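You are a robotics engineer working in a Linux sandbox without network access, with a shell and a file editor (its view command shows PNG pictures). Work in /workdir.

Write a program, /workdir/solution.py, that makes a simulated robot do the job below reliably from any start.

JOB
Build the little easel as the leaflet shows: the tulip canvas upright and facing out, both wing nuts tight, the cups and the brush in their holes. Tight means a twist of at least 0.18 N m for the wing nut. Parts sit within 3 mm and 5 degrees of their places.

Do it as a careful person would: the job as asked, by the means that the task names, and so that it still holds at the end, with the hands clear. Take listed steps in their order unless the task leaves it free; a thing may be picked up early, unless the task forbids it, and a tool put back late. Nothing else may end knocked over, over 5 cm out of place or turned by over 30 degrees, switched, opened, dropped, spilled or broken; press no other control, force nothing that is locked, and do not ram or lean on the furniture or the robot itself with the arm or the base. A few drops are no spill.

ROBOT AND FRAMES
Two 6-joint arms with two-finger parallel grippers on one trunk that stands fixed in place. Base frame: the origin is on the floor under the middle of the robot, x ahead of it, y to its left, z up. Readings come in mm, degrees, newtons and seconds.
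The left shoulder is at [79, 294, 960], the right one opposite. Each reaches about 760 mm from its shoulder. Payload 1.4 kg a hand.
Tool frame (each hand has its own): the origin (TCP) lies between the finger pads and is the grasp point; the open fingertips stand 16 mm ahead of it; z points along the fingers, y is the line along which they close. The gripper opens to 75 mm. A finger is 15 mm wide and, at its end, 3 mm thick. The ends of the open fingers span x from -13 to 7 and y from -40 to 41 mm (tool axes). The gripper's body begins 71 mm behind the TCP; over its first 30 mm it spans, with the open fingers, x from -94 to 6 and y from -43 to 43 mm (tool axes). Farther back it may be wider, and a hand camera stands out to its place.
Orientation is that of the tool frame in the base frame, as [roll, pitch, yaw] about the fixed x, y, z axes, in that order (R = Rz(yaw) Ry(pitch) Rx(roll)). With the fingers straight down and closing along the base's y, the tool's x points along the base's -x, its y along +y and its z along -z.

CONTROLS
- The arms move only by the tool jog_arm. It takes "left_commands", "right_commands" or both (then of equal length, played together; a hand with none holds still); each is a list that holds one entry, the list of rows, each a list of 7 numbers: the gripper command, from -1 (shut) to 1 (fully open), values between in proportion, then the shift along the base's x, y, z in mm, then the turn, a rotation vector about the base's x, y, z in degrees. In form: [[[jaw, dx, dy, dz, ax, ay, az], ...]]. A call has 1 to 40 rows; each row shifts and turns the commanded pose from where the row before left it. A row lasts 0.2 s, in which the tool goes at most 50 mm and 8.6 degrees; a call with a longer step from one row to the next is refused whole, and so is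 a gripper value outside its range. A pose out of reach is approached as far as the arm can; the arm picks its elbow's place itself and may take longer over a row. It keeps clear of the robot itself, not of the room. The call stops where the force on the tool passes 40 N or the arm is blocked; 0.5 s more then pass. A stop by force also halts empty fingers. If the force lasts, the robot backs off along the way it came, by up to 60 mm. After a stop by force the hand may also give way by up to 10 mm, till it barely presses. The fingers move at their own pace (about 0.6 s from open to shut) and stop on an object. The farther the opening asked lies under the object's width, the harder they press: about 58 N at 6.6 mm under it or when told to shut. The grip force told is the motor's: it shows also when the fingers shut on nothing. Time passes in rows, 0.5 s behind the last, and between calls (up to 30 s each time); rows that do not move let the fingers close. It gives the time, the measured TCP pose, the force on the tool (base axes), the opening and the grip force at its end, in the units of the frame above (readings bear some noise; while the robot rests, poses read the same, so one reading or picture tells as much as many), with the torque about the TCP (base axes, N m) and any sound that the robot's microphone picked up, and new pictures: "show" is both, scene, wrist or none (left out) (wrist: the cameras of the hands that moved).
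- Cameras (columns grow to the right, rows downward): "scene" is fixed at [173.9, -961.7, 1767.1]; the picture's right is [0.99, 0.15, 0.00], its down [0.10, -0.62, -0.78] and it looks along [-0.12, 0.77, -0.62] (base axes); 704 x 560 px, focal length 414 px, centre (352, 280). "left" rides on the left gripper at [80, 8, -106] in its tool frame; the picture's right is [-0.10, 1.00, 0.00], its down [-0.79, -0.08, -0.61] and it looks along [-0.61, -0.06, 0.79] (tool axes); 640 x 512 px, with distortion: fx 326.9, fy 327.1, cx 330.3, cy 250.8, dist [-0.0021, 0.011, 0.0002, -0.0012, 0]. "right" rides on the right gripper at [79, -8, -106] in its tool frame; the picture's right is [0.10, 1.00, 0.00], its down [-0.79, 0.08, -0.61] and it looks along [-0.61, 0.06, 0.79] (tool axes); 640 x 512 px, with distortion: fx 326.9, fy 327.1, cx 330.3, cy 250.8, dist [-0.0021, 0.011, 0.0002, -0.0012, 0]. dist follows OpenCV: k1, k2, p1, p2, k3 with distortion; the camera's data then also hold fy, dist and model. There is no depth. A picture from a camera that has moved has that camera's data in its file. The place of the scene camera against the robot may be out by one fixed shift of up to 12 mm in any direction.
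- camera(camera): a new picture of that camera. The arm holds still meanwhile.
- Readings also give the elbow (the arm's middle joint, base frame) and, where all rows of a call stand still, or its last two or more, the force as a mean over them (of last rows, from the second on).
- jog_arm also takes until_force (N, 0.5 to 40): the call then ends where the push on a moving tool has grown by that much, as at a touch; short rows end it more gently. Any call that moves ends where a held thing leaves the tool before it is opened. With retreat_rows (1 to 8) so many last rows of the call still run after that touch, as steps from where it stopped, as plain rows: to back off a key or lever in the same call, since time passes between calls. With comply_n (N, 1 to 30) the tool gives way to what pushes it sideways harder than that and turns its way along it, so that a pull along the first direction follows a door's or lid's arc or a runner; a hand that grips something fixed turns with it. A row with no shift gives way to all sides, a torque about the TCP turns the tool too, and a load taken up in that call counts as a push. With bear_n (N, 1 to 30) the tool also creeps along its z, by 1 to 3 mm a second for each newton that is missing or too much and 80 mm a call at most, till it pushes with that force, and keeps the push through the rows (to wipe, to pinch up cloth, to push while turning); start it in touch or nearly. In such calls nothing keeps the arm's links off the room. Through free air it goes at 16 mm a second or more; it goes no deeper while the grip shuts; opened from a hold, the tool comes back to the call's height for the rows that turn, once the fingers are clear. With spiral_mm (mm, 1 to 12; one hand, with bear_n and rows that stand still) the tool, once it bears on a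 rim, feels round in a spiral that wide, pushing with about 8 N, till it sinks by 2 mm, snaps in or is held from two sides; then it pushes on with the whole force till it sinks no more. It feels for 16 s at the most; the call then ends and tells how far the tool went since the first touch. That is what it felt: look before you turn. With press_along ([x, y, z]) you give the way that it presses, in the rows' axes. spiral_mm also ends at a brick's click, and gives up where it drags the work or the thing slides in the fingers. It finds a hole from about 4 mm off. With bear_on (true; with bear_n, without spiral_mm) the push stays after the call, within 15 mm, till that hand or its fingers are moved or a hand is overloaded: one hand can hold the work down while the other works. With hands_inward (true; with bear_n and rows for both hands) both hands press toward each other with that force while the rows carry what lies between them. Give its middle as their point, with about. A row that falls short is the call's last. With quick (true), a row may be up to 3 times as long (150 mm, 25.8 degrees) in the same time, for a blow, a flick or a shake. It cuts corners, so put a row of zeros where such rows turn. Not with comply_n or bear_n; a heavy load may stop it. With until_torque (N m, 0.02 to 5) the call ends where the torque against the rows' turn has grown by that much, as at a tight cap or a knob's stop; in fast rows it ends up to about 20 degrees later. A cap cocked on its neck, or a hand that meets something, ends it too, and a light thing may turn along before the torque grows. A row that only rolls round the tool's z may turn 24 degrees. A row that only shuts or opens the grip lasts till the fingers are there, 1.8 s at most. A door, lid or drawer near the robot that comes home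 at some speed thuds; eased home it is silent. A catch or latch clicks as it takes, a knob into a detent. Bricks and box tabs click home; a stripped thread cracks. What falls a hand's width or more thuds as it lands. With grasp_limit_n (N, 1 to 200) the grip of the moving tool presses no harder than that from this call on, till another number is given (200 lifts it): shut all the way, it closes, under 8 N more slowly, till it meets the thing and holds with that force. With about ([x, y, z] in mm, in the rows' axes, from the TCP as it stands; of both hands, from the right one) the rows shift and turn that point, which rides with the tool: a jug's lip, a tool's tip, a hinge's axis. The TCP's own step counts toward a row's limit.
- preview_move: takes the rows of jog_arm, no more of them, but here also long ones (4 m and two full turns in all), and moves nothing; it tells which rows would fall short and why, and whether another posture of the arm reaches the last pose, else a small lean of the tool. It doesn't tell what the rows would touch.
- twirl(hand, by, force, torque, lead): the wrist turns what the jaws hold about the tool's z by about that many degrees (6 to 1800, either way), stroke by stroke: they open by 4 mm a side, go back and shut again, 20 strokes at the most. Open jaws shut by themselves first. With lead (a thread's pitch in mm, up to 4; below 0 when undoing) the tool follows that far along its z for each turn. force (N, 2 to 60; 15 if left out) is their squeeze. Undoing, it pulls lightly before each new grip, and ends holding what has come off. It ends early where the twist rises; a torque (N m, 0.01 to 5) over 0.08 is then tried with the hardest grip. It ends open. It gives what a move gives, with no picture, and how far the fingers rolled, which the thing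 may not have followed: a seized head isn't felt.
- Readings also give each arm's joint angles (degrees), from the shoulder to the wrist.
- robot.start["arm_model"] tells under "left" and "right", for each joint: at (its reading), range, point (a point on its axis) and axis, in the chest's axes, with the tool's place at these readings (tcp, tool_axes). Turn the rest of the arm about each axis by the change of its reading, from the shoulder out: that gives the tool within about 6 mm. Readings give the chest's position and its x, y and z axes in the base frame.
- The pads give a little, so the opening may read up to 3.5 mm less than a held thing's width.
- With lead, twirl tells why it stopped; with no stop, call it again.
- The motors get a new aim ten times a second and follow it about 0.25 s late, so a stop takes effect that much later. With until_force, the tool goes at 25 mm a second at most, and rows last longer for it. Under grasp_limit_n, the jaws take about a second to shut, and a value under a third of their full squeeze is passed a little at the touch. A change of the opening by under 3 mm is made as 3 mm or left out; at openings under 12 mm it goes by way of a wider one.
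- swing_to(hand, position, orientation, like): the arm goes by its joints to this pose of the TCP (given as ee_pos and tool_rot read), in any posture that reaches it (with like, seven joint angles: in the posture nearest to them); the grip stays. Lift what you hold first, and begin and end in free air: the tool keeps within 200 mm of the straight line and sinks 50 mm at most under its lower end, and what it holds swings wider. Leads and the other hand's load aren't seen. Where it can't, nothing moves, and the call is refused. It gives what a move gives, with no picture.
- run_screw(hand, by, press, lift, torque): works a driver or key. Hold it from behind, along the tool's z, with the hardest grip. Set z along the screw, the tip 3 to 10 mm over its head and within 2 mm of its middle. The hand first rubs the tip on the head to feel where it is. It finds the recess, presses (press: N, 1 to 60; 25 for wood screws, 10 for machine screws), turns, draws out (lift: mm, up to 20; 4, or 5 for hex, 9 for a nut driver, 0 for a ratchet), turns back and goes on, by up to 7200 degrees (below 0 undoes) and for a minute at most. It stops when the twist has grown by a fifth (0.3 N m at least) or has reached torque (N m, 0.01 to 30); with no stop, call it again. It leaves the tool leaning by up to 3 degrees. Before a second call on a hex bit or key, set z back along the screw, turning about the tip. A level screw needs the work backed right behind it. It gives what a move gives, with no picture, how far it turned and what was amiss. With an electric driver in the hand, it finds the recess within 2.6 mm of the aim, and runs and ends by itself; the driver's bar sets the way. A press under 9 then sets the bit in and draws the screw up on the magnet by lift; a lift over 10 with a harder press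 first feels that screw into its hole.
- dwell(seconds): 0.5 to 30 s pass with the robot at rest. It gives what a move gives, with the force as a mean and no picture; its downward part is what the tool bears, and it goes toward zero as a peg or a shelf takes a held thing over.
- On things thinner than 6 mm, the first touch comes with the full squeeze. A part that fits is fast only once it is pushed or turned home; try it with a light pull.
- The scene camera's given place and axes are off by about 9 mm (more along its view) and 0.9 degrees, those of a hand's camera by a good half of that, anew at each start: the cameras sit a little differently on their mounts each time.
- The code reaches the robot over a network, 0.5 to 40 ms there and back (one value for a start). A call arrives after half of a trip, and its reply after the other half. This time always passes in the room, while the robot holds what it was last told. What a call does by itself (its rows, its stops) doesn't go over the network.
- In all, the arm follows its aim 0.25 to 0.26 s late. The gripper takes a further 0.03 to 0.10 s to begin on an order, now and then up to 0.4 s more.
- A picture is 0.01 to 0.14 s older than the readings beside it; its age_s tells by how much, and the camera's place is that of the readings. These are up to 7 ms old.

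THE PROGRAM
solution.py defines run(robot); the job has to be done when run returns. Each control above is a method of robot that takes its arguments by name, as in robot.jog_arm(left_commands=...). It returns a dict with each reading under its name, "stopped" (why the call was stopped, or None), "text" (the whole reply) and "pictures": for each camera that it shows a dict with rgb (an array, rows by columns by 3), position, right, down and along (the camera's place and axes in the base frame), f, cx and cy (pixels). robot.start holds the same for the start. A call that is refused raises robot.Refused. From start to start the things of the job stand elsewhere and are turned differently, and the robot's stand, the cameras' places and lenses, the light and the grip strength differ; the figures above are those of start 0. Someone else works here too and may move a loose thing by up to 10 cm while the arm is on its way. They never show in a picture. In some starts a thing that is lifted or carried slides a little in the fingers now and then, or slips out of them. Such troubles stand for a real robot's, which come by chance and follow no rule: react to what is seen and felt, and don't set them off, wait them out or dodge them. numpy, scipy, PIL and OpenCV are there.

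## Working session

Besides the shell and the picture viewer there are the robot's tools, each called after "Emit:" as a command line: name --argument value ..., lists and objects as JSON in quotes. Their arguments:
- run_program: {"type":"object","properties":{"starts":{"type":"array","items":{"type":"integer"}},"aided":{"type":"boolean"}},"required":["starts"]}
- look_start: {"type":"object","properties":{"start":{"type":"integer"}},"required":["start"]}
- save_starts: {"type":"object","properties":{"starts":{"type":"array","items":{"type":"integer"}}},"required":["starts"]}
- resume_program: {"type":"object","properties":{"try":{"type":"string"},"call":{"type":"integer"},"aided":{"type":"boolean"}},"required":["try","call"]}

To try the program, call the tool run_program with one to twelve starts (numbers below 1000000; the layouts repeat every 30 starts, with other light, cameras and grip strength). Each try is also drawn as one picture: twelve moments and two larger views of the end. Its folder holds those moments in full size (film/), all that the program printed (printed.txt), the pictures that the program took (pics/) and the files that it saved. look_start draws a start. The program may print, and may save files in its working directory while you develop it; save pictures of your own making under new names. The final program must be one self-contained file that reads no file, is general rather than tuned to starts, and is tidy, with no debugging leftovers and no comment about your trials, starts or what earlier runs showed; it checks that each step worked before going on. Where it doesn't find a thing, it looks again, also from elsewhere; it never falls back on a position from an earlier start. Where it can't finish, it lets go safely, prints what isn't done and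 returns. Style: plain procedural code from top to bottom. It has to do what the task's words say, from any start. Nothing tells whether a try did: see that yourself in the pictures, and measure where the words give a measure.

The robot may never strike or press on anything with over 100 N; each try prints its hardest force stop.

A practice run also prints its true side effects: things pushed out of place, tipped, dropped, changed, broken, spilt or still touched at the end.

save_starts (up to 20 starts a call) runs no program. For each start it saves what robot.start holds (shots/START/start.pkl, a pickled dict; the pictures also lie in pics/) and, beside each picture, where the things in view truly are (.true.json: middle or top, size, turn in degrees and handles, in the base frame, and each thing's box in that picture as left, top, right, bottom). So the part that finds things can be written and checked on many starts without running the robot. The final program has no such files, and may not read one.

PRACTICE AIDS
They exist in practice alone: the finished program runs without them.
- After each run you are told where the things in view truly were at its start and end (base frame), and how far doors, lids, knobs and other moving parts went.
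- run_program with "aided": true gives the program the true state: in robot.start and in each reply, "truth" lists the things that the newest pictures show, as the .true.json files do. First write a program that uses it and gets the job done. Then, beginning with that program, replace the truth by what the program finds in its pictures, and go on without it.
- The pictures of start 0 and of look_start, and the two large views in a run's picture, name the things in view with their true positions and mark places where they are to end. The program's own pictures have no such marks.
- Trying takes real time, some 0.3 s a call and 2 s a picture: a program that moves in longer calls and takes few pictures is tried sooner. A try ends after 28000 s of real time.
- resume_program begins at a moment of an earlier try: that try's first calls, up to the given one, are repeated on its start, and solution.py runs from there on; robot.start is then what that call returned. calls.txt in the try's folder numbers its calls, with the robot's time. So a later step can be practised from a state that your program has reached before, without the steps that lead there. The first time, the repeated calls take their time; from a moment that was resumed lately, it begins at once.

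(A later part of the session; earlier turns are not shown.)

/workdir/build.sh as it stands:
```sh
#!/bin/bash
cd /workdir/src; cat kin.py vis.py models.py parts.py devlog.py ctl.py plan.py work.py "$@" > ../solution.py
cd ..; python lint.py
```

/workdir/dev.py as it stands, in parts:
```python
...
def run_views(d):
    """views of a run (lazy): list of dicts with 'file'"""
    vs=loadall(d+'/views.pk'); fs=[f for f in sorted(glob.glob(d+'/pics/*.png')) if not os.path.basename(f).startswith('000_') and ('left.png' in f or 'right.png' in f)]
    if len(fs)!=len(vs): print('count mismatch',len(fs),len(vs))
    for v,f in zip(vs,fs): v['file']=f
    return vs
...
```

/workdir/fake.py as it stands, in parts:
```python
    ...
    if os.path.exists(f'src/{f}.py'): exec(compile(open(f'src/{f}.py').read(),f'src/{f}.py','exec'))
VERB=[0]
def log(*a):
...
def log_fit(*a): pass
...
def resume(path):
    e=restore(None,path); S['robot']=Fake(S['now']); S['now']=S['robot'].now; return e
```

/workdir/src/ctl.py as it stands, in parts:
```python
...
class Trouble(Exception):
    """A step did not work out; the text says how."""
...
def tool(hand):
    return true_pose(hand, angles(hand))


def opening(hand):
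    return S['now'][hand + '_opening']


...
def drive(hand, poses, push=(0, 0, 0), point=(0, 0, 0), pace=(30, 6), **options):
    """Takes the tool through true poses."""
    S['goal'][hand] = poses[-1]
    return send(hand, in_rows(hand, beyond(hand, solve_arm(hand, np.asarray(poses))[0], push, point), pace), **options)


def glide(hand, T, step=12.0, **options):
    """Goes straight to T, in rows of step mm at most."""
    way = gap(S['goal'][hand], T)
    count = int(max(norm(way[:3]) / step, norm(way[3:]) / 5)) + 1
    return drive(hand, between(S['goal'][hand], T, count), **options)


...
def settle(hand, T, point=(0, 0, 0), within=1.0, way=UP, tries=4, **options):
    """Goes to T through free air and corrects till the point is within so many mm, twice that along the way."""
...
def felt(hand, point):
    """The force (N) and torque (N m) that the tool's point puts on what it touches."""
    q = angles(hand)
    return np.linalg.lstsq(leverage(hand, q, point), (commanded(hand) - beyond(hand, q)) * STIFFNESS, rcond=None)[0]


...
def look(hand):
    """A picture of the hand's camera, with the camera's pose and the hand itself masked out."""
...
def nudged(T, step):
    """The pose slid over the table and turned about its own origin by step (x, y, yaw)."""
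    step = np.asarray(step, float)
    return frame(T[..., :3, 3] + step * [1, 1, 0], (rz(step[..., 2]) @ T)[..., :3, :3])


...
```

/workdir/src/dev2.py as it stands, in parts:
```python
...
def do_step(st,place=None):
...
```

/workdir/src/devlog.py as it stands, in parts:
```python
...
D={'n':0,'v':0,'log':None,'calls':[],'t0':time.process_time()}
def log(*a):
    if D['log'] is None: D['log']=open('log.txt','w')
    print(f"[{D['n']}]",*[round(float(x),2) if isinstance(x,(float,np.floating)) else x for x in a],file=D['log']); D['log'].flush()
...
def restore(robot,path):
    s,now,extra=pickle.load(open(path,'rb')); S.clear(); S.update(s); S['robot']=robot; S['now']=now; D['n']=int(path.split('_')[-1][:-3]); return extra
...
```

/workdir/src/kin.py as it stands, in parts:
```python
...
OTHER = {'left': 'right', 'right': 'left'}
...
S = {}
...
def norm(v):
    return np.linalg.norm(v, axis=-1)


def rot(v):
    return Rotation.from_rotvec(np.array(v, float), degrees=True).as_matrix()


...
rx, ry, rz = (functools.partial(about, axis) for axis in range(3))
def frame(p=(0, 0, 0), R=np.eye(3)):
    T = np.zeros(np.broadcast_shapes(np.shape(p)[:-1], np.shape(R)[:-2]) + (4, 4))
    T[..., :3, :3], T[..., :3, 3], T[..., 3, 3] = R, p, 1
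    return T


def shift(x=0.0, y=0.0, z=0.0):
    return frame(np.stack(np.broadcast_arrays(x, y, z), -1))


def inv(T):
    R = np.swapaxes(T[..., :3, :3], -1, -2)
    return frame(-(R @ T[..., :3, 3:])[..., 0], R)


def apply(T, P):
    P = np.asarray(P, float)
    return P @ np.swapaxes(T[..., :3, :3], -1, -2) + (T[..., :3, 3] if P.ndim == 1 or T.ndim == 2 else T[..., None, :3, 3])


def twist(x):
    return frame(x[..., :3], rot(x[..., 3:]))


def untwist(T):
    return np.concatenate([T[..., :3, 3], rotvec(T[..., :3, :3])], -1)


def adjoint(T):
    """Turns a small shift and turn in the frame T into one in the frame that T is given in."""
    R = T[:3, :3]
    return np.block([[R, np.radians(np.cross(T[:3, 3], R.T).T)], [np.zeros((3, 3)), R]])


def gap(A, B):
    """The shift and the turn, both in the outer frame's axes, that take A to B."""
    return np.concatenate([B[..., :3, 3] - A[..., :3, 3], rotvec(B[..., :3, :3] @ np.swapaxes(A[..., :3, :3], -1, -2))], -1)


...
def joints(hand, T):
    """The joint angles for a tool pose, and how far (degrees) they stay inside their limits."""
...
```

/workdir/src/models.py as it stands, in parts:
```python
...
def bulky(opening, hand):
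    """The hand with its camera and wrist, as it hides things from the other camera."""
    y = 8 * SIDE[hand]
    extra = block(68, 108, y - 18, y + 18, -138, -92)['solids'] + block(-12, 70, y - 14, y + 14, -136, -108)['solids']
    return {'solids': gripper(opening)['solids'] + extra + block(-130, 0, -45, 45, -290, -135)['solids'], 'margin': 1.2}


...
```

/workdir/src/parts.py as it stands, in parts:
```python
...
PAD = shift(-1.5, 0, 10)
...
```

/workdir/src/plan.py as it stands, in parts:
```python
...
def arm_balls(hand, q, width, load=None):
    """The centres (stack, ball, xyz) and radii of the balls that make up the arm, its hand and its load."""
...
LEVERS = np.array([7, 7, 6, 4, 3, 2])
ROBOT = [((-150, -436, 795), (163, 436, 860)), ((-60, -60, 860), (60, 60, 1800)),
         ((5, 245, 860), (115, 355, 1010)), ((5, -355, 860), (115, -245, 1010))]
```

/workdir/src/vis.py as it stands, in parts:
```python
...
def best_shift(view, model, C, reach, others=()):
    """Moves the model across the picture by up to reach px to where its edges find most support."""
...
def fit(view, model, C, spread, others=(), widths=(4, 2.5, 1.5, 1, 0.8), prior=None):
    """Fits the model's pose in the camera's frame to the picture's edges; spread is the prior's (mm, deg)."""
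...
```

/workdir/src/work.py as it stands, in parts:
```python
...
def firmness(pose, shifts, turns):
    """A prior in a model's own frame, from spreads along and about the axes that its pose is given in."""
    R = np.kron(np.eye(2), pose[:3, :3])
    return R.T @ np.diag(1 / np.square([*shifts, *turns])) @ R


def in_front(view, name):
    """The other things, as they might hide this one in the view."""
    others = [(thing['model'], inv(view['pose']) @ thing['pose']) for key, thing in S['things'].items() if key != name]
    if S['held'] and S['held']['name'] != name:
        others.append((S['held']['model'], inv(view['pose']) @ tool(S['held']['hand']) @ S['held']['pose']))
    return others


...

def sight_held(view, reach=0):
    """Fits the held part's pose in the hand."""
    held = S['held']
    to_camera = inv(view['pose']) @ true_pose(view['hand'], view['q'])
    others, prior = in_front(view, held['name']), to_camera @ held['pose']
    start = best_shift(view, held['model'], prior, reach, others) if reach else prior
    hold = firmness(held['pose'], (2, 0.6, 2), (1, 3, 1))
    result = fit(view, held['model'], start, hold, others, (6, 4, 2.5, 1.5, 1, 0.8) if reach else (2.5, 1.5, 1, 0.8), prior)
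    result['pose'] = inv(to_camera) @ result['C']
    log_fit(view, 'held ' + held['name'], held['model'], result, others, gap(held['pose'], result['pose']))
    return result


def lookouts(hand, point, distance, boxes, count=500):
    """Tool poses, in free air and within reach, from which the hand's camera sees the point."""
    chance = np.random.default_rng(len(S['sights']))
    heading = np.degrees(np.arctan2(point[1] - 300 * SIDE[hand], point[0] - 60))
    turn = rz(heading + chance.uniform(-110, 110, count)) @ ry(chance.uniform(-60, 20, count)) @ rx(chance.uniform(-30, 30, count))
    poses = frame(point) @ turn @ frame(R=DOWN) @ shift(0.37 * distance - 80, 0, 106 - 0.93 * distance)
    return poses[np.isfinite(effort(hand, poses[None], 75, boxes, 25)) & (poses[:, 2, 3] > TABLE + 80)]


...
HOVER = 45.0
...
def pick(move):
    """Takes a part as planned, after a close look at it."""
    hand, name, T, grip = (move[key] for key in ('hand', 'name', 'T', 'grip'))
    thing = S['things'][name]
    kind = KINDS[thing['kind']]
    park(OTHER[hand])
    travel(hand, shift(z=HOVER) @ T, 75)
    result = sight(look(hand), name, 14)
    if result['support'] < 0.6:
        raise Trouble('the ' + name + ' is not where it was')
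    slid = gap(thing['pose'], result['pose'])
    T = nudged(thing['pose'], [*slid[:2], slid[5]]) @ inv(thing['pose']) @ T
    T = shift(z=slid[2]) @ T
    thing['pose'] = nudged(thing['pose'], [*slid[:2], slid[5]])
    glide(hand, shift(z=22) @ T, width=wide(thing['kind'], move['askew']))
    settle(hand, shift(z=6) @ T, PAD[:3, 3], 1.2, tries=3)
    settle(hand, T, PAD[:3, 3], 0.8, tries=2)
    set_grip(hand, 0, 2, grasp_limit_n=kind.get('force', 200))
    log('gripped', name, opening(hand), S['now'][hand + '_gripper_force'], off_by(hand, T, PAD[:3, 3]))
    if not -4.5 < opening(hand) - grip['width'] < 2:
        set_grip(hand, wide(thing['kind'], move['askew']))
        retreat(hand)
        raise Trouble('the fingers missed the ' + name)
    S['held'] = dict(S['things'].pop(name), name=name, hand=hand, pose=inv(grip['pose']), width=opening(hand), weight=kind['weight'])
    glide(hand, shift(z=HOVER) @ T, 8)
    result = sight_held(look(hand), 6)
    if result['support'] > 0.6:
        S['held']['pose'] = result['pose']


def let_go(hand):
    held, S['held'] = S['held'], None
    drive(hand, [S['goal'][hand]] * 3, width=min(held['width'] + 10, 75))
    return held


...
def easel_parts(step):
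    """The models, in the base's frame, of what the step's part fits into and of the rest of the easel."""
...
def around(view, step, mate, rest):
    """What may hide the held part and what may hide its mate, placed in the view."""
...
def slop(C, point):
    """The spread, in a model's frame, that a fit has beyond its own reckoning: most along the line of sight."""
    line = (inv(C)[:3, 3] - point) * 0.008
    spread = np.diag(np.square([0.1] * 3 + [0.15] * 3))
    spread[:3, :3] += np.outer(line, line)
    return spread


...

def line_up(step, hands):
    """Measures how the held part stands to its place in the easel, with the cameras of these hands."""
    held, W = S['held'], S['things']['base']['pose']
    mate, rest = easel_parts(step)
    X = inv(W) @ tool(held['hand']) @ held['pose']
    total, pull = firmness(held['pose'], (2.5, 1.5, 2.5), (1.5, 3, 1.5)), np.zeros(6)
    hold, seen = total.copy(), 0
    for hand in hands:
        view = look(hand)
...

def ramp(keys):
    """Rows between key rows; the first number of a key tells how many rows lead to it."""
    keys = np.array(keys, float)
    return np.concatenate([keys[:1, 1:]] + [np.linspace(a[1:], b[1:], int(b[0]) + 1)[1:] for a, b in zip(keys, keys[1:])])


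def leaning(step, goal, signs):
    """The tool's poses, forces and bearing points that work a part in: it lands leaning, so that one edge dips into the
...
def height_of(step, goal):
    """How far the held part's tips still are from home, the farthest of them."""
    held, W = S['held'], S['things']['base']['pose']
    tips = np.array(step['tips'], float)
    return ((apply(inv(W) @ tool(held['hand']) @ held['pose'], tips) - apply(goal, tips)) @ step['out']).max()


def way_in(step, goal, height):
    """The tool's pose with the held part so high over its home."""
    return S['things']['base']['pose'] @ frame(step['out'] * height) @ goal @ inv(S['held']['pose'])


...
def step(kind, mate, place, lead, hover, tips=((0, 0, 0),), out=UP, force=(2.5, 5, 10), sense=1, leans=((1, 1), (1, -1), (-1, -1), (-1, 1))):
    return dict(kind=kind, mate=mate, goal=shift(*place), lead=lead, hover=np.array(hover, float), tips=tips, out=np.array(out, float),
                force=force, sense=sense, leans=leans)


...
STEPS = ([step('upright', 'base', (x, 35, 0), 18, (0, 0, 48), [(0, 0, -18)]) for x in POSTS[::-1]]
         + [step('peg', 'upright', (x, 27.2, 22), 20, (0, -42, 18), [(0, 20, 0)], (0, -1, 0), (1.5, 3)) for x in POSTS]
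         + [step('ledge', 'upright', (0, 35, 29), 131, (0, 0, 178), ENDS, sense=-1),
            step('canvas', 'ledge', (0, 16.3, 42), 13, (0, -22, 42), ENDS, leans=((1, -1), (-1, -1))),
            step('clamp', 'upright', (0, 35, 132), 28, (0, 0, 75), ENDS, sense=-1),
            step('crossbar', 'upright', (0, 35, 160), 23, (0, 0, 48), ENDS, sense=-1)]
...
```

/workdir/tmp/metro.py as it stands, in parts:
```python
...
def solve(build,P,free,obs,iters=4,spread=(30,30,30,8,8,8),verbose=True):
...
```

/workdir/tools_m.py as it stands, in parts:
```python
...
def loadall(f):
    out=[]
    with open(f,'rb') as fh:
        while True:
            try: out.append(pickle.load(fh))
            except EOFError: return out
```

View /workdir/tmp/b.png

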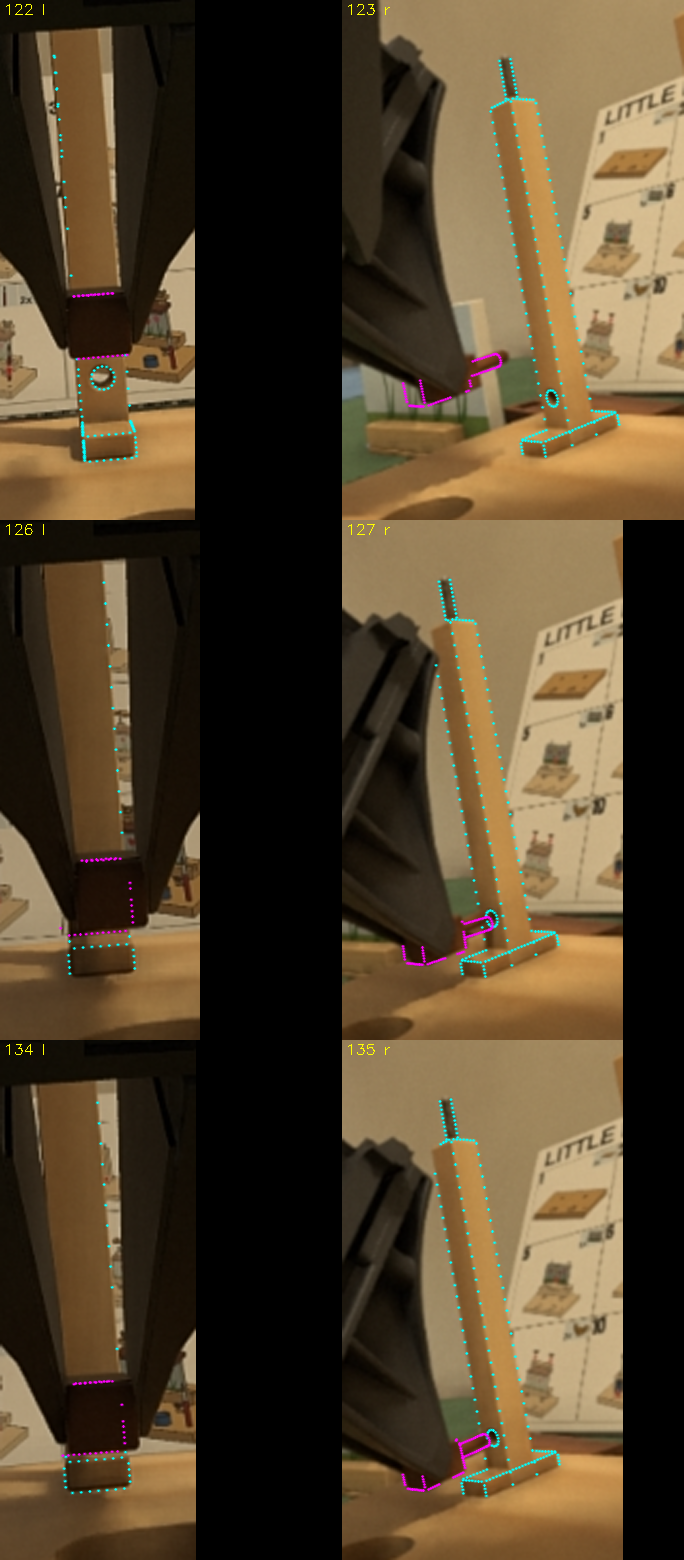

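View /workdir/tmp/a.png

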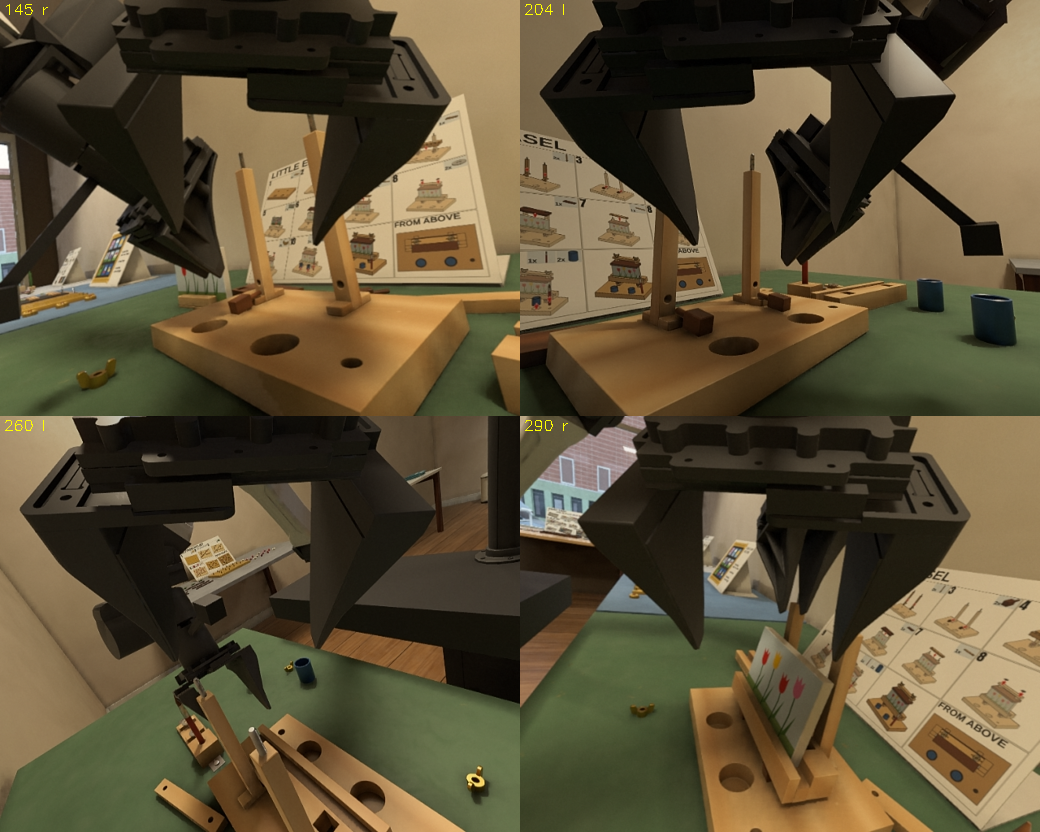

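```bash
cd /workdir; cat > tmp/t.py <<'EOF'
exec(open('/workdir/dev.py').read())
for v in run_views('runs/020_start63'):
    if v['n'] in (80,107,122,123,126,127,134,135,145,189,190,192,193,204):
        print(v['n'],[(t['name'][-4:],t['centre'],t['yaw'],t['tilt']) for t in v['truth'] if t['name'] in('easel base',) or t['name'] in('ledge peg','easel upright') and t['centre'][2]>760])
EOF
python tmp/t.py; grep "^\[\(11[0-9]\|12[0-1]\)\]" runs/020_start63/log.txt | cut -c1-160; ls runs/020_start63/*.pk; grep -A3 "^\[108\] !!" runs/020_start74/log.txt | cut -c1-400
```

```text
80 [('base', [443.0, -29.0, 753.0], -92.0, 0), ('ight', [477.0, -85.0, 848.0], 87.0, 0)]
107 [('base', [443.0, -29.0, 753.0], -92.0, 0), ('ight', [477.0, -85.0, 848.0], 87.0, 0), ('ight', [480.0, 25.0, 848.0], 88.0, 0)]
122 [('base', [443.0, -29.0, 753.0], -92.0, 0), ('ight', [477.0, -85.0, 848.0], 87.0, 0), (' peg', [431.0, 28.0, 809.0], -92.0, 5), ('ight', [480.0, 25.0, 848.0], 88.0, 0)]
123 [('base', [443.0, -29.0, 753.0], -92.0, 0), ('ight', [477.0, -85.0, 848.0], 87.0, 0), (' peg', [431.0, 28.0, 809.0], -92.0, 5), ('ight', [480.0, 25.0, 848.0], 88.0, 0)]
126 [('base', [443.0, -29.0, 753.0], -92.0, 0), ('ight', [477.0, -85.0, 848.0], 87.0, 0), (' peg', [448.0, 24.0, 789.0], -92.0, 4), ('ight', [480.0, 25.0, 848.0], 88.0, 0)]
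127 [('base', [443.0, -29.0, 753.0], -92.0, 0), ('ight', [477.0, -85.0, 848.0], 87.0, 0), (' peg', [448.0, 24.0, 789.0], -92.0, 4), ('ight', [480.0, 25.0, 848.0], 88.0, 0)]
134 [('base', [443.0, -29.0, 753.0], -92.0, 0), ('ight', [477.0, -85.0, 848.0], 87.0, 0), (' peg', [446.0, 25.0, 787.0], -91.0, 5), ('ight', [480.0, 25.0, 848.0], 88.0, 0)]
135 [('base', [443.0, -29.0, 753.0], -92.0, 0), ('ight', [477.0, -85.0, 848.0], 87.0, 0), (' peg', [446.0, 24.0, 787.0], -91.0, 6), ('ight', [480.0, 25.0, 848.0], 88.0, 0)]
145 [('base', [452.0, -28.0, 753.0], -95.0, 0), ('ight', [482.0, -86.0, 848.0], 84.0, 0), (' peg', [458.0, 20.0, 776.0], -93.0, 8), ('ight', [492.0, 24.0, 848.0], 85.0, 0)]
189 [('base', [453.0, -28.0, 753.0], -95.0, 0), ('ight', [483.0, -87.0, 848.0], 85.0, 0), (' peg', [458.0, 19.0, 776.0], -93.0, 8), ('ight', [493.0, 23.0, 848.0], 85.0, 0), (' peg', [421.0, -82.0, 805.0], -92.0, 0)]
190 [('base', [453.0, -28.0, 753.0], -95.0, 0), ('ight', [483.0, -87.0, 848.0], 85.0, 0), (' peg', [458.0, 19.0, 776.0], -93.0, 8), ('ight', [493.0, 23.0, 848.0], 85.0, 0), (' peg', [421.0, -82.0, 805.0], -92.0, 0)]
192 [('base', [453.0, -28.0, 753.0], -95.0, 0), ('ight', [483.0, -87.0, 848.0], 85.0, 0), (' peg', [458.0, 19.0, 776.0], -93.0, 8), ('ight', [493.0, 23.0, 848.0], 85.0, 0), (' peg', [445.0, -83.0, 787.0], -91.0, 1)]
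193 [('base', [453.0, -28.0, 753.0], -95.0, 0), ('ight', [483.0, -87.0, 848.0], 85.0, 0), (' peg', [458.0, 19.0, 776.0], -93.0, 8), ('ight', [493.0, 23.0, 848.0], 85.0, 0), (' peg', [445.0, -83.0, 787.0], -91.0, 1)]
204 [('base', [465.0, -30.0, 753.0], -91.0, 0), ('ight', [499.0, -86.0, 848.0], 89.0, 0), (' peg', [467.0, 18.0, 776.0], -88.0, 8), ('ight', [501.0, 24.0, 848.0], 89.0, 0), (' peg', [462.0, -82.0, 775.0], -90.0, 7)]
[111]   fit peg 1 n 104 sup 0.94 [-2.14 -2.38 -1.14  0.04  0.05 -0.24]
[114]   settle [1.85 0.28 2.17] [0.66 0.09 0.71]
[116]   settle [ 0.84 -0.28  0.62] [-0.46  0.91 -0.24]
[117] gripped peg 1 13.0 50.6 [ 0.55  0.48 -0.69]
[119]   fit held peg 1 n 29 sup 1.0 [ 0.44 -0.    0.31 -0.06  4.98  0.07]
[121] watch 25 [0.86 0.96] [ 350.68 -106.56  855.26]
runs/020_start63/calls.pk
runs/020_start63/fits.pk
runs/020_start63/state_108.pk
runs/020_start63/state_123.pk
runs/020_start63/state_146.pk
runs/020_start63/state_190.pk
runs/020_start63/state_205.pk
runs/020_start63/state_233.pk
runs/020_start63/state_261.pk
runs/020_start63/state_276.pk
runs/020_start63/state_291.pk
runs/020_start63/state_54.pk
runs/020_start63/state_67.pk
runs/020_start63/state_81.pk
runs/020_start63/state_95.pk
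runs/020_start63/views.pk
[108] !! left None ["left hand out of reach, approached as far as the arm can: row 20 (row 20: the arm would meet the robot's body; short by 7.0 mm and 1.0 degrees)"]
[108] TROUBLE the left arm was stopped on its way
[112] refresh peg 2 True
[112] === MOVE peg 2 left 6.85 0.0 False
```

```bash
cd /workdir; cat > tmp/t.py <<'EOF'
exec(open('/workdir/fake.py').read())
resume('runs/020_start74/state_106.pk')
for c in loadall('runs/020_start74/calls.pk'):
    if c['n'] in (107,108,113,118):
        h=c['hand']; 
        for T in (c['aims'][-1],rd(c['now'],h) if 0 else frame(c['now'][h+'_ee_pos'],Rotation.from_euler('xyz',c['now'][h+'_tool_rot'],degrees=True).as_matrix())):
            q=joints(h,T)[0]; ce,r=arm_balls(h,q,75); out=[]
            for lo,hi in ROBOT:
                d=np.abs(ce-(np.array(lo)+hi)/2)-(np.array(hi)-lo)/2; d=norm(np.maximum(d,0))-r; k=d.argmin(); out.append((round(d[k]),k-len(d),ce[k].round().tolist()))
            print(c['n'],h,c['rows'],T[:3,3].round(),q.round(),out[:2])
EOF
python tmp/t.py
```

```text
Traceback (most recent call last):
  File "/workdir/tmp/t.py", line 3, in <module>
    for c in loadall('runs/020_start74/calls.pk'):
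             ^^^^^^^
NameError: name 'loadall' is not defined. Did you mean: 'log_call'?
```

```bash
cd /workdir; sed -i 's/^VERB=\[0\]/from tools_m import *\nVERB=[0]/' fake.py; python tmp/t.py
```

```text
107 right 26 [ 255. -479. 1000.] [-43.  -2. 101.  70.  87. -11.] [(160, np.int64(-70), [229.0, -513.0, 985.0]), (200, np.int64(-4), [69.0, -307.0, 1225.0])]
107 right 26 [ 256. -478.  999.] [-43.  -2. 101.  70.  87. -11.] [(158, np.int64(-70), [230.0, -512.0, 983.0]), (201, np.int64(-4), [70.0, -308.0, 1225.0])]
108 left 20 [213. -28. 805.] [64. 38. 95. 46. 89.  1.] [(0, np.int64(-32), [174.0, -52.0, 851.0]), (60, np.int64(-4), [140.0, 132.0, 1168.0])]
108 left 20 [220. -24. 810.] [63. 37. 95. 46. 89.  1.] [(8, np.int64(-32), [182.0, -48.0, 856.0]), (65, np.int64(-4), [142.0, 137.0, 1170.0])]
113 left 4 [213. -28. 805.] [64. 38. 95. 46. 89.  1.] [(0, np.int64(-32), [174.0, -52.0, 851.0]), (60, np.int64(-4), [140.0, 132.0, 1168.0])]
113 left 4 [216. -28. 822.] [64. 36. 94. 49. 89.  1.] [(6, np.int64(-32), [178.0, -51.0, 868.0]), (63, np.int64(-4), [139.0, 138.0, 1172.0])]
118 left 4 [213. -28. 805.] [64. 38. 95. 46. 89.  1.] [(0, np.int64(-32), [174.0, -52.0, 851.0]), (60, np.int64(-4), [140.0, 132.0, 1168.0])]
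118 left 4 [214. -29. 830.] [64. 36. 93. 51. 89.  1.] [(5, np.int64(-38), [177.0, -49.0, 863.0]), (63, np.int64(-4), [137.0, 140.0, 1174.0])]
```

```bash
cd /workdir; python - <<'EOF'
s=open('src/plan.py').read()
s=s.replace("((-150, -436, 795), (163, 436, 860))","((-150, -446, 788), (172, 446, 868))")
open('src/plan.py','w').write(s)
s=open('src/work.py').read()
a=s.index('def sight_held'); b=s.index('def lookouts')
s=s[:a]+s[b:]
a=s.index("    S['held'] = dict(S['things'].pop(name)"); b=s.index('def let_go')
s=s[:a]+'''    pose = inv(grip['pose'])
    slid = gap(pose @ frame(kind['middle']), inv(tool(hand)) @ T @ pose @ frame(kind['middle'])) * [1, 0, 1, 0, 1, 0]
    pose = frame(apply(pose, kind['middle']) + slid[:3], rot(slid[3:]) @ pose[:3, :3]) @ inv(frame(kind['middle']))
    S['held'] = dict(S['things'].pop(name), name=name, hand=hand, pose=pose, taken=pose, width=opening(hand), weight=kind['weight'])
    glide(hand, shift(z=HOVER) @ T, 8)


'''+s[b:]
a=s.index('def line_up'); b=s.index('def ramp')
s=s[:a]+'''def see_easel(view, reach=5):
    """Fits the easel as it stands so far to the view."""
    base, others = S['things']['base'], in_front(view, 'base')
    prior = inv(view['pose']) @ base['pose']
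    start = best_shift(view, base['model'], prior, reach, others)
    result = fit(view, base['model'], start, [6, 6, 1.5, 0.3, 0.3, 2], others, (4, 2.5, 1.5, 1, 0.8), prior)
    result['pose'] = view['pose'] @ result['C']
    log_fit(view, 'easel', base['model'], result, others, gap(base['pose'], result['pose']))
    return result


def follow_easel(results):
    """Notes where the easel has been pushed to, if it has."""
    base = S['things']['base']
    good = [r for r in results if r['support'] > 0.55 and r['count'] > 60]
    if good:
        moved = np.average([gap(base['pose'], r['pose'])[[0, 1, 5]] for r in good], 0, [r['count'] ** 2 for r in good])
        if norm(moved[:2]) > 2.5 or abs(moved[2]) > 0.6:
            log('easel moved', moved)
            base['pose'] = nudged(base['pose'], moved)
    return len(good) > 0


def line_up(step, hands):
    """Measures how the held part stands to its place in the easel, with the cameras of these hands."""
    held, views = S['held'], [look(hand) for hand in hands]
    wholes = [see_easel(view) for view in views]
    follow_easel(wholes)
    mate, rest = easel_parts(step)
    X = inv(S['things']['base']['pose']) @ tool(held['hand']) @ held['taken']
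    turn = 0.7 if held['kind'] in ('peg', 'washer', 'nut', 'cup') else 1.5
    hold = firmness(held['taken'], (2.5, 1.5, 2.5), (turn, turn ** 2 * 1.4, turn))
    total, pull, seen = hold.copy(), np.zeros(6), 0
    for view, whole in zip(views, wholes):
        for_part, for_mate = around(view, step, mate, rest)
        prior = inv(view['pose']) @ S['things']['base']['pose']
        easel = fit(view, mate, whole['C'] if whole['support'] > 0.55 else prior, EASEL_KNOWN, for_mate, (2.5, 1.5, 1, 0.8), prior)
        log_fit(view, 'mate', mate, easel, for_mate, untwist(inv(prior) @ easel['C']))
        if easel['support'] < 0.45:
            easel.update(C=prior, info=np.zeros((6, 6)))
        prior = easel['C'] @ X
        start = best_shift(view, held['model'], prior @ inv(held['taken']) @ held['pose'], 6, for_part)
        part = fit(view, held['model'], start, hold, for_part, prior=prior)
        log_fit(view, held['name'], held['model'], part, for_part, untwist(inv(prior) @ part['C']))
        if part['support'] > 0.45:
            A = adjoint(inv(X))
            spread = A @ np.linalg.inv(easel['info'] + EASEL_KNOWN) @ A.T + slop(part['C'], np.mean(step['tips'], 0))
            damp = np.linalg.inv(np.eye(6) + part['info'] @ spread)
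            total += damp @ part['info']
            pull += damp @ (part['info'] + hold) @ untwist(inv(prior) @ part['C'])
            seen += easel['support'] >= 0.45
    change = np.linalg.solve(total, pull)
    log('line_up', seen, change, np.sqrt(np.diag(np.linalg.inv(total))))
    held['pose'] = held['taken'] @ twist(change)
    return seen


EASEL_KNOWN = np.diag(1 / np.square([1.5, 1.5, 1.0, 0.3, 0.3, 0.5]))


'''+s[b:]
s=s.replace('''    if S['held'] and S['held']['name'] != name:
        others.append((S['held']['model'], inv(view['pose']) @ tool(S['held']['hand']) @ S['held']['pose']))
    return others''','''    held, other = S['held'], OTHER[view['hand']]
    if held:
        others.append((held['model'], inv(view['pose']) @ tool(held['hand']) @ held['pose']))
    return others + [(bulky(round(opening(other)), other), inv(view['pose']) @ tool(other))]''')
open('src/work.py','w').write(s)
EOF
cat > src/t7.py <<'EOF'
def pegtest(st,goal,hands):
    h=hands[0]; held=S['held']; W=S['things']['base']['pose']; out=W[:3,:3]@st['out']
    def rep(tag):
        line_up(st,hands); X=inv(S['things']['base']['pose'])@tool(h)@held['pose']; log(tag,'tip',apply(X,(0,20,0))-apply(goal,(0,0,0)),'felt',felt(h,tip)[:3],S['now'][h+'_force'],[(t['centre'],t['yaw'],t['tilt']) for t in D['truth'] if t['name'] in('easel base','ledge peg') and t['centre'][2]>750])
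    tip=apply(held['pose'],(0,20,0))
    settle(h,way_in(st,goal,26),tip,1,out); rep('near')
    settle(h,way_in(st,goal,23),tip,.5,out,6); rep('mouth')
    for d in (20,18,15,12,8,4,0):
        glide(h,way_in(st,goal,d),1); rep('in %d'%d)
def run(robot):
    restore(robot,'/workdir/runs/020_start63/state_108.pk'); do_step(STEPS[2],pegtest)
EOF
./build.sh dev2.py t7.py
```

```text
(no output)
```

Emit:
resume_program --try "020_start63" --call 108 --aided true

```text
start 63: the program ran to its end; ended at 232 s after 47 calls; force stops 0; side effects: hframe peg0 is still touched; picture: runs/021_start63/film.png
truly, at the start (base frame, mm): easel base middle [443.0, -30.0, 753.0], turned -92.0 degrees; canvas ledge middle [437.0, -279.0, 753.0], turned 79.0 degrees; tulip canvas middle [525.0, 210.0, 790.0], turned -90.0 degrees; canvas clamp middle [593.0, 126.0, 746.0], turned 76.0 degrees; easel crossbar middle [580.0, -169.0, 746.0], turned -71.0 degrees; red paintbrush middle [515.0, -230.0, 809.0], turned -90.0 degrees; easel upright middle [347.0, 257.0, 748.0], turned 94.0 degrees; ledge peg middle [445.0, 149.0, 747.0], turned -40.0 degrees; washer middle [515.0, -285.0, 757.0], turned -90.0 degrees; dipper cup middle [279.0, -216.0, 761.0], turned 87.0 degrees; easel upright middle [249.0, 245.0, 748.0], turned 89.0 degrees; ledge peg middle [596.0, -57.0, 747.0], turned -142.0 degrees; washer middle [515.0, -330.0, 757.0], turned -90.0 degrees; dipper cup middle [350.0, -314.0, 761.0], turned 113.0 degrees; wing nut middle [275.0, -273.0, 748.0], turned 11.0 degrees; wing nut middle [323.0, 77.0, 748.0], turned -180.0 degrees
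truly, at the end (base frame, mm): easel base middle [445.0, -29.0, 753.0], turned -93.0 degrees; canvas ledge middle [437.0, -279.0, 753.0], turned 79.0 degrees; tulip canvas middle [525.0, 210.0, 790.0], turned -90.0 degrees; canvas clamp middle [593.0, 126.0, 746.0], turned 76.0 degrees; easel crossbar middle [580.0, -169.0, 746.0], turned -71.0 degrees; red paintbrush middle [515.0, -230.0, 809.0], turned -90.0 degrees; easel upright middle [478.0, -85.0, 848.0], turned 87.0 degrees; ledge peg middle [455.0, 22.0, 788.0], turned -93.0 degrees; easel upright middle [485.0, 22.0, 849.0], turned 88.0 degrees; ledge peg middle [596.0, -57.0, 747.0], turned -142.0 degrees; wing nut middle [323.0, 77.0, 748.0], turned -180.0 degrees; leaflet middle [754.0, 34.0, 873.0], turned -91.0 degrees
```

```bash
cd /workdir; grep -v "fit \|settle" runs/021*/log.txt | cut -c1-230
```

```text
[108] === MOVE peg 1 left 2.81 0.0 True
[117] gripped peg 1 13.1 51.3 [ 0.    0.25 -0.65]
[120] watch 25 [0.86 0.96] [ 350.68 -106.56  855.26]
[122] line_up 2 [-0.84 -7.06  1.06 -0.34 -0.05  0.12] [1.34 0.94 0.33 0.47 0.67 0.67]
[126] line_up 2 [ 0.44  0.    1.07 -0.28 -0.06 -0.1 ] [1.2  1.02 0.33 0.5  0.67 0.68]
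[126] near tip [0.97 0.77 0.83] felt [ 1.55 -2.48 -0.7 ] [-0.5, 0.7, 0.6] [([443.0, -29.0, 753.0], -92.0, 0), ([451.0, 24.0, 789.0], -93.0, 1)]
[134] line_up 2 [ 0.12  0.04  0.87 -0.65  0.03 -0.  ] [1.2  1.   0.32 0.45 0.66 0.68]
[134] mouth tip [-0.09 -4.02 -0.34] felt [ 1.16 -1.18 -0.01] [1.0, -0.5, -0.8] [([443.0, -29.0, 753.0], -92.0, 0), ([448.0, 27.0, 787.0], -92.0, 1)]
[137] line_up 2 [ 0.27  0.06  1.28 -0.33 -0.01 -0.01] [1.22 1.08 0.36 0.49 0.67 0.69]
[137] in 20 tip [ 1.13 -0.89  2.67] felt [ 1.4   0.39 -1.56] [-1.4, 2.0, 1.0] [([443.0, -29.0, 753.0], -92.0, 0), ([451.0, 25.0, 790.0], -92.0, 1)]
[140] line_up 2 [ 0.93 -0.05  1.16 -0.24 -0.16 -0.1 ] [1.21 1.04 0.36 0.49 0.67 0.68]
[140] in 18 tip [1.05 0.04 1.91] felt [ 3.76 -1.66 -1.29] [-0.9, 0.9, 0.1] [([443.0, -29.0, 753.0], -92.0, 0), ([451.0, 24.0, 789.0], -92.0, 1)]
[143] line_up 2 [ 0.44 -0.87  0.27 -0.23 -0.01 -0.1 ] [1.19 1.02 0.34 0.5  0.67 0.68]
[143] in 15 tip [0.67 0.67 0.65] felt [ 3.73 -1.11 -2.03] [-1.6, -2.1, 1.0] [([443.0, -29.0, 753.0], -92.0, 0), ([452.0, 24.0, 789.0], -92.0, 1)]
[146] line_up 2 [-0.45 -0.78 -0.15 -0.26 -0.01 -0.18] [1.17 1.01 0.33 0.5  0.67 0.68]
[146] in 12 tip [ 0.03  1.01 -1.08] felt [ 5.35 -1.69 -2.43] [-1.1, -1.1, 2.0] [([443.0, -29.0, 753.0], -92.0, 0), ([452.0, 23.0, 788.0], -93.0, 1)]
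[149] line_up 2 [-0.24 -0.81  0.16 -0.3   0.   -0.02] [1.19 1.03 0.33 0.5  0.67 0.69]
[149] in 8 tip [ 0.13  1.09 -1.37] felt [10.02 -6.23 -3.27] [-5.9, 1.6, 3.0] [([443.0, -29.0, 753.0], -92.0, 0), ([452.0, 23.0, 788.0], -93.0, 1)]
[152] line_up 2 [-0.41 -1.1   0.07 -0.29 -0.01 -0.02] [1.19 1.02 0.33 0.5  0.68 0.69]
[152] in 4 tip [-0.28  1.1  -1.37] felt [11.73 -4.97 -5.15] [-8.0, 2.7, 3.2] [([443.0, -29.0, 753.0], -92.0, 0), ([452.0, 23.0, 788.0], -93.0, 2)]
[155] easel moved [ 1.59  2.01 -0.36]
[155] line_up 2 [-1.84 -3.24 -0.1  -0.45 -0.03 -0.12] [1.19 1.01 0.33 0.51 0.67 0.69]
[155] in 0 tip [ 0.83  0.   -1.43] felt [11.67 -4.51 -6.01] [-7.7, 2.2, 4.9] [([445.0, -29.0, 753.0], -93.0, 0), ([455.0, 22.0, 788.0], -93.0, 2)]
```

```bash
cd /workdir; python - <<'EOF'
s=open('src/work.py').read()
a=s.index('def line_up'); b=s.index('EASEL_KNOWN = ')
s=s[:a]+'''def known_about(T, shifts, turns):
    """A prior in a model's frame, from spreads along and about the axes of a frame T in it."""
    back = adjoint(inv(T))
    return back.T @ np.diag(1 / np.square([*shifts, *turns])) @ back


def evidence(result, prior, hold, spread):
    """What a fit's edges alone tell about the change from its prior, given a further spread: a weight and a pull."""
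    damp = np.linalg.inv(np.eye(6) + result['info'] @ spread) * (result['support'] > 0.45)
    return damp @ result['info'], damp @ (result['info'] + hold) @ untwist(inv(prior) @ result['C'])


def see_held(view, others):
    """Fits the held part in its own hand's view, and follows it if it has slid between the pads."""
    held = S['held']
    to_camera = inv(view['pose']) @ tool(held['hand'])
    prior, pads = to_camera @ held['taken'], inv(held['taken']) @ PAD
    hold = known_about(pads, (1, 0.25, 1), (0.4, 0.7, 0.4))
    result = fit(view, held['model'], prior, hold, others, (2.5, 1.5, 1, 0.8))
    if result['support'] < 0.8:
        loose = known_about(pads, (4, 0.4, 4), (0.7, 6, 0.7))
        starts = [prior @ pads @ shift(x, 0, z) @ ry(turn) @ inv(pads) for x, z, turn in SLIDES]
        best = max((fit(view, held['model'], start, loose, others, prior=prior) for start in starts), key=lambda r: r['support'])
        if best['support'] > max(result['support'] + 0.12, 0.6):
            log('slid in the hand', result['support'], best['support'], untwist(inv(prior @ pads) @ best['C'] @ pads))
            prior, hold, held['taken'] = best['C'], hold / 4, inv(to_camera) @ best['C']
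            result = fit(view, held['model'], prior, hold, others, (1.5, 1, 0.8))
    log_fit(view, 'held ' + held['name'], held['model'], result, others, untwist(inv(prior @ pads) @ result['C'] @ pads))
    return hold, *evidence(result, prior, hold, slop(prior, pads[:3, 3]))


SLIDES = [(0, 0, 0), (0, 0, 4), (4, 0, 0), (-4, 0, 0), (0, 0, 6), (0, 0, -6), (0, 0, 13), (0, 0, -13)]


def line_up(step, hands):
    """Measures how the held part stands to its place in the easel, with the cameras of these hands, its own first.

    Two small errors are weighed, both in the part's frame: of the hand against the easel, and of the part in the hand.
    """
    held, views = S['held'], [look(hand) for hand in hands]
    wholes = [see_easel(view) for view in views]
    if not follow_easel(wholes):
        raise Trouble('the easel is not where it was')
    W, tip = S['things']['base']['pose'], np.mean(step['tips'], 0)
    mate, rest = easel_parts(step)
    hold, weight, own_pull = see_held(views[0], around(views[0], step, mate, rest)[0])
    X = inv(W) @ tool(held['hand']) @ held['taken']
    total, pull, both = np.zeros((12, 12)), np.concatenate([np.zeros(6), own_pull]), np.hstack([np.eye(6)] * 2)
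    total[:6, :6], total[6:, 6:] = known_about(inv(held['taken']), (2.5, 2.5, 2.5), (0.5, 0.5, 0.5)), hold + weight
    for view, whole in zip(views, wholes):
        for_part, for_mate = around(view, step, mate, rest)
        prior = inv(view['pose']) @ W
        easel = fit(view, mate, whole['C'] if whole['support'] > 0.55 else prior, EASEL_KNOWN, for_mate, (2.5, 1.5, 1, 0.8), prior)
        log_fit(view, 'mate', mate, easel, for_mate, untwist(inv(prior) @ easel['C']))
        if view is views[0]:
            weight, more = evidence(easel, prior, EASEL_KNOWN, slop(prior, apply(X, tip)))
            total[:6, :6] += adjoint(X).T @ weight @ adjoint(X)
            pull[:6] -= adjoint(X).T @ more
        elif easel['support'] > 0.45:
            so_far, A = both @ np.linalg.solve(total, pull), adjoint(inv(X))
            spread = A @ np.linalg.inv(easel['info'] + EASEL_KNOWN) @ A.T + slop(easel['C'] @ X, tip)
            hold = np.linalg.inv(both @ np.linalg.solve(total, both.T) + spread) / 2
            prior = easel['C'] @ X @ twist(so_far)
            part = fit(view, held['model'], prior, hold, for_part, (3, 2, 1.5, 1, 0.8))
            log_fit(view, held['name'], held['model'], part, for_part, untwist(inv(prior) @ part['C']))
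            weight, more = evidence(part, prior, hold, spread)
            total += both.T @ weight @ both
            pull += both.T @ (more + weight @ so_far)
    change = np.linalg.solve(total, pull)
    log('line_up', change, np.sqrt(np.diag(both @ np.linalg.solve(total, both.T))))
    held['pose'] = held['taken'] @ twist(both @ change)


'''+s[b:]
open('src/work.py','w').write(s)
EOF
cat > src/t7.py <<'EOF'
def pegtest(st,goal,hands):
    h=hands[0]; held=S['held']; W=S['things']['base']['pose']; out=W[:3,:3]@st['out']
    def rep(tag):
        line_up(st,hands); X=inv(S['things']['base']['pose'])@tool(h)@held['pose']; log(tag,'tip',apply(X,(0,20,0))-apply(goal,(0,0,0)),'felt',felt(h,tip)[:3],S['now'][h+'_force'],[(t['centre'],t['yaw'],t['tilt']) for t in D['truth'] if t['name'] in('easel base','ledge peg') and t['centre'][2]>750])
    tip=apply(held['pose'],(0,20,0))
    for k in range(3):
        settle(h,way_in(st,goal,26),tip,1,out); rep('near')
        poses,forces,points=leaning(st,goal,st['leans'][k]); settle(h,poses[0],points[0],1,out,3); rep('lean')
        for a,b in ((1,7),(7,15),(15,25),(25,40)):
            drive(h,poses[a:b],forces[a:b],points[a:b]); rep('row %d'%b)
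        for f in (3,5):
            drive(h,[way_in(st,goal,height_of(st,goal)-2)]*3,-out*f,tip); rep('push %d'%f)
        drive(h,[tool(h)]*2)
        if height_of(st,goal)<10: break
def run(robot):
    restore(robot,'/workdir/runs/020_start63/state_108.pk'); do_step(STEPS[2],pegtest)
EOF
./build.sh dev2.py t7.py
```

```text
(no output)
```

Emit:
resume_program --try "020_start63" --call 108 --aided true

```text
start 63: the program ran to its end; ended at 275 s after 103 calls; force stops 0; side effects: hframe peg0 is still touched; picture: runs/022_start63/film.png
truly, at the start (base frame, mm): easel base middle [443.0, -30.0, 753.0], turned -92.0 degrees; canvas ledge middle [437.0, -279.0, 753.0], turned 79.0 degrees; tulip canvas middle [525.0, 210.0, 790.0], turned -90.0 degrees; canvas clamp middle [593.0, 126.0, 746.0], turned 76.0 degrees; easel crossbar middle [580.0, -169.0, 746.0], turned -71.0 degrees; red paintbrush middle [515.0, -230.0, 809.0], turned -90.0 degrees; easel upright middle [347.0, 257.0, 748.0], turned 94.0 degrees; ledge peg middle [445.0, 149.0, 747.0], turned -40.0 degrees; washer middle [515.0, -285.0, 757.0], turned -90.0 degrees; dipper cup middle [279.0, -216.0, 761.0], turned 87.0 degrees; easel upright middle [249.0, 245.0, 748.0], turned 89.0 degrees; ledge peg middle [596.0, -57.0, 747.0], turned -142.0 degrees; washer middle [515.0, -330.0, 757.0], turned -90.0 degrees; dipper cup middle [350.0, -314.0, 761.0], turned 113.0 degrees; wing nut middle [275.0, -273.0, 748.0], turned 11.0 degrees; wing nut middle [323.0, 77.0, 748.0], turned -180.0 degrees
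truly, at the end (base frame, mm): easel base middle [440.0, -23.0, 753.0], turned -90.0 degrees; canvas ledge middle [437.0, -279.0, 753.0], turned 79.0 degrees; tulip canvas middle [525.0, 210.0, 790.0], turned -90.0 degrees; canvas clamp middle [593.0, 126.0, 746.0], turned 76.0 degrees; easel crossbar middle [580.0, -169.0, 746.0], turned -71.0 degrees; red paintbrush middle [515.0, -230.0, 809.0], turned -90.0 degrees; easel upright middle [475.0, -78.0, 848.0], turned 89.0 degrees; ledge peg middle [451.0, 32.0, 789.0], turned -90.0 degrees; easel upright middle [479.0, 34.0, 851.0], turned 90.0 degrees; ledge peg middle [596.0, -57.0, 747.0], turned -142.0 degrees; wing nut middle [323.0, 77.0, 748.0], turned -180.0 degrees; leaflet middle [754.0, 34.0, 873.0], turned -91.0 degrees
```

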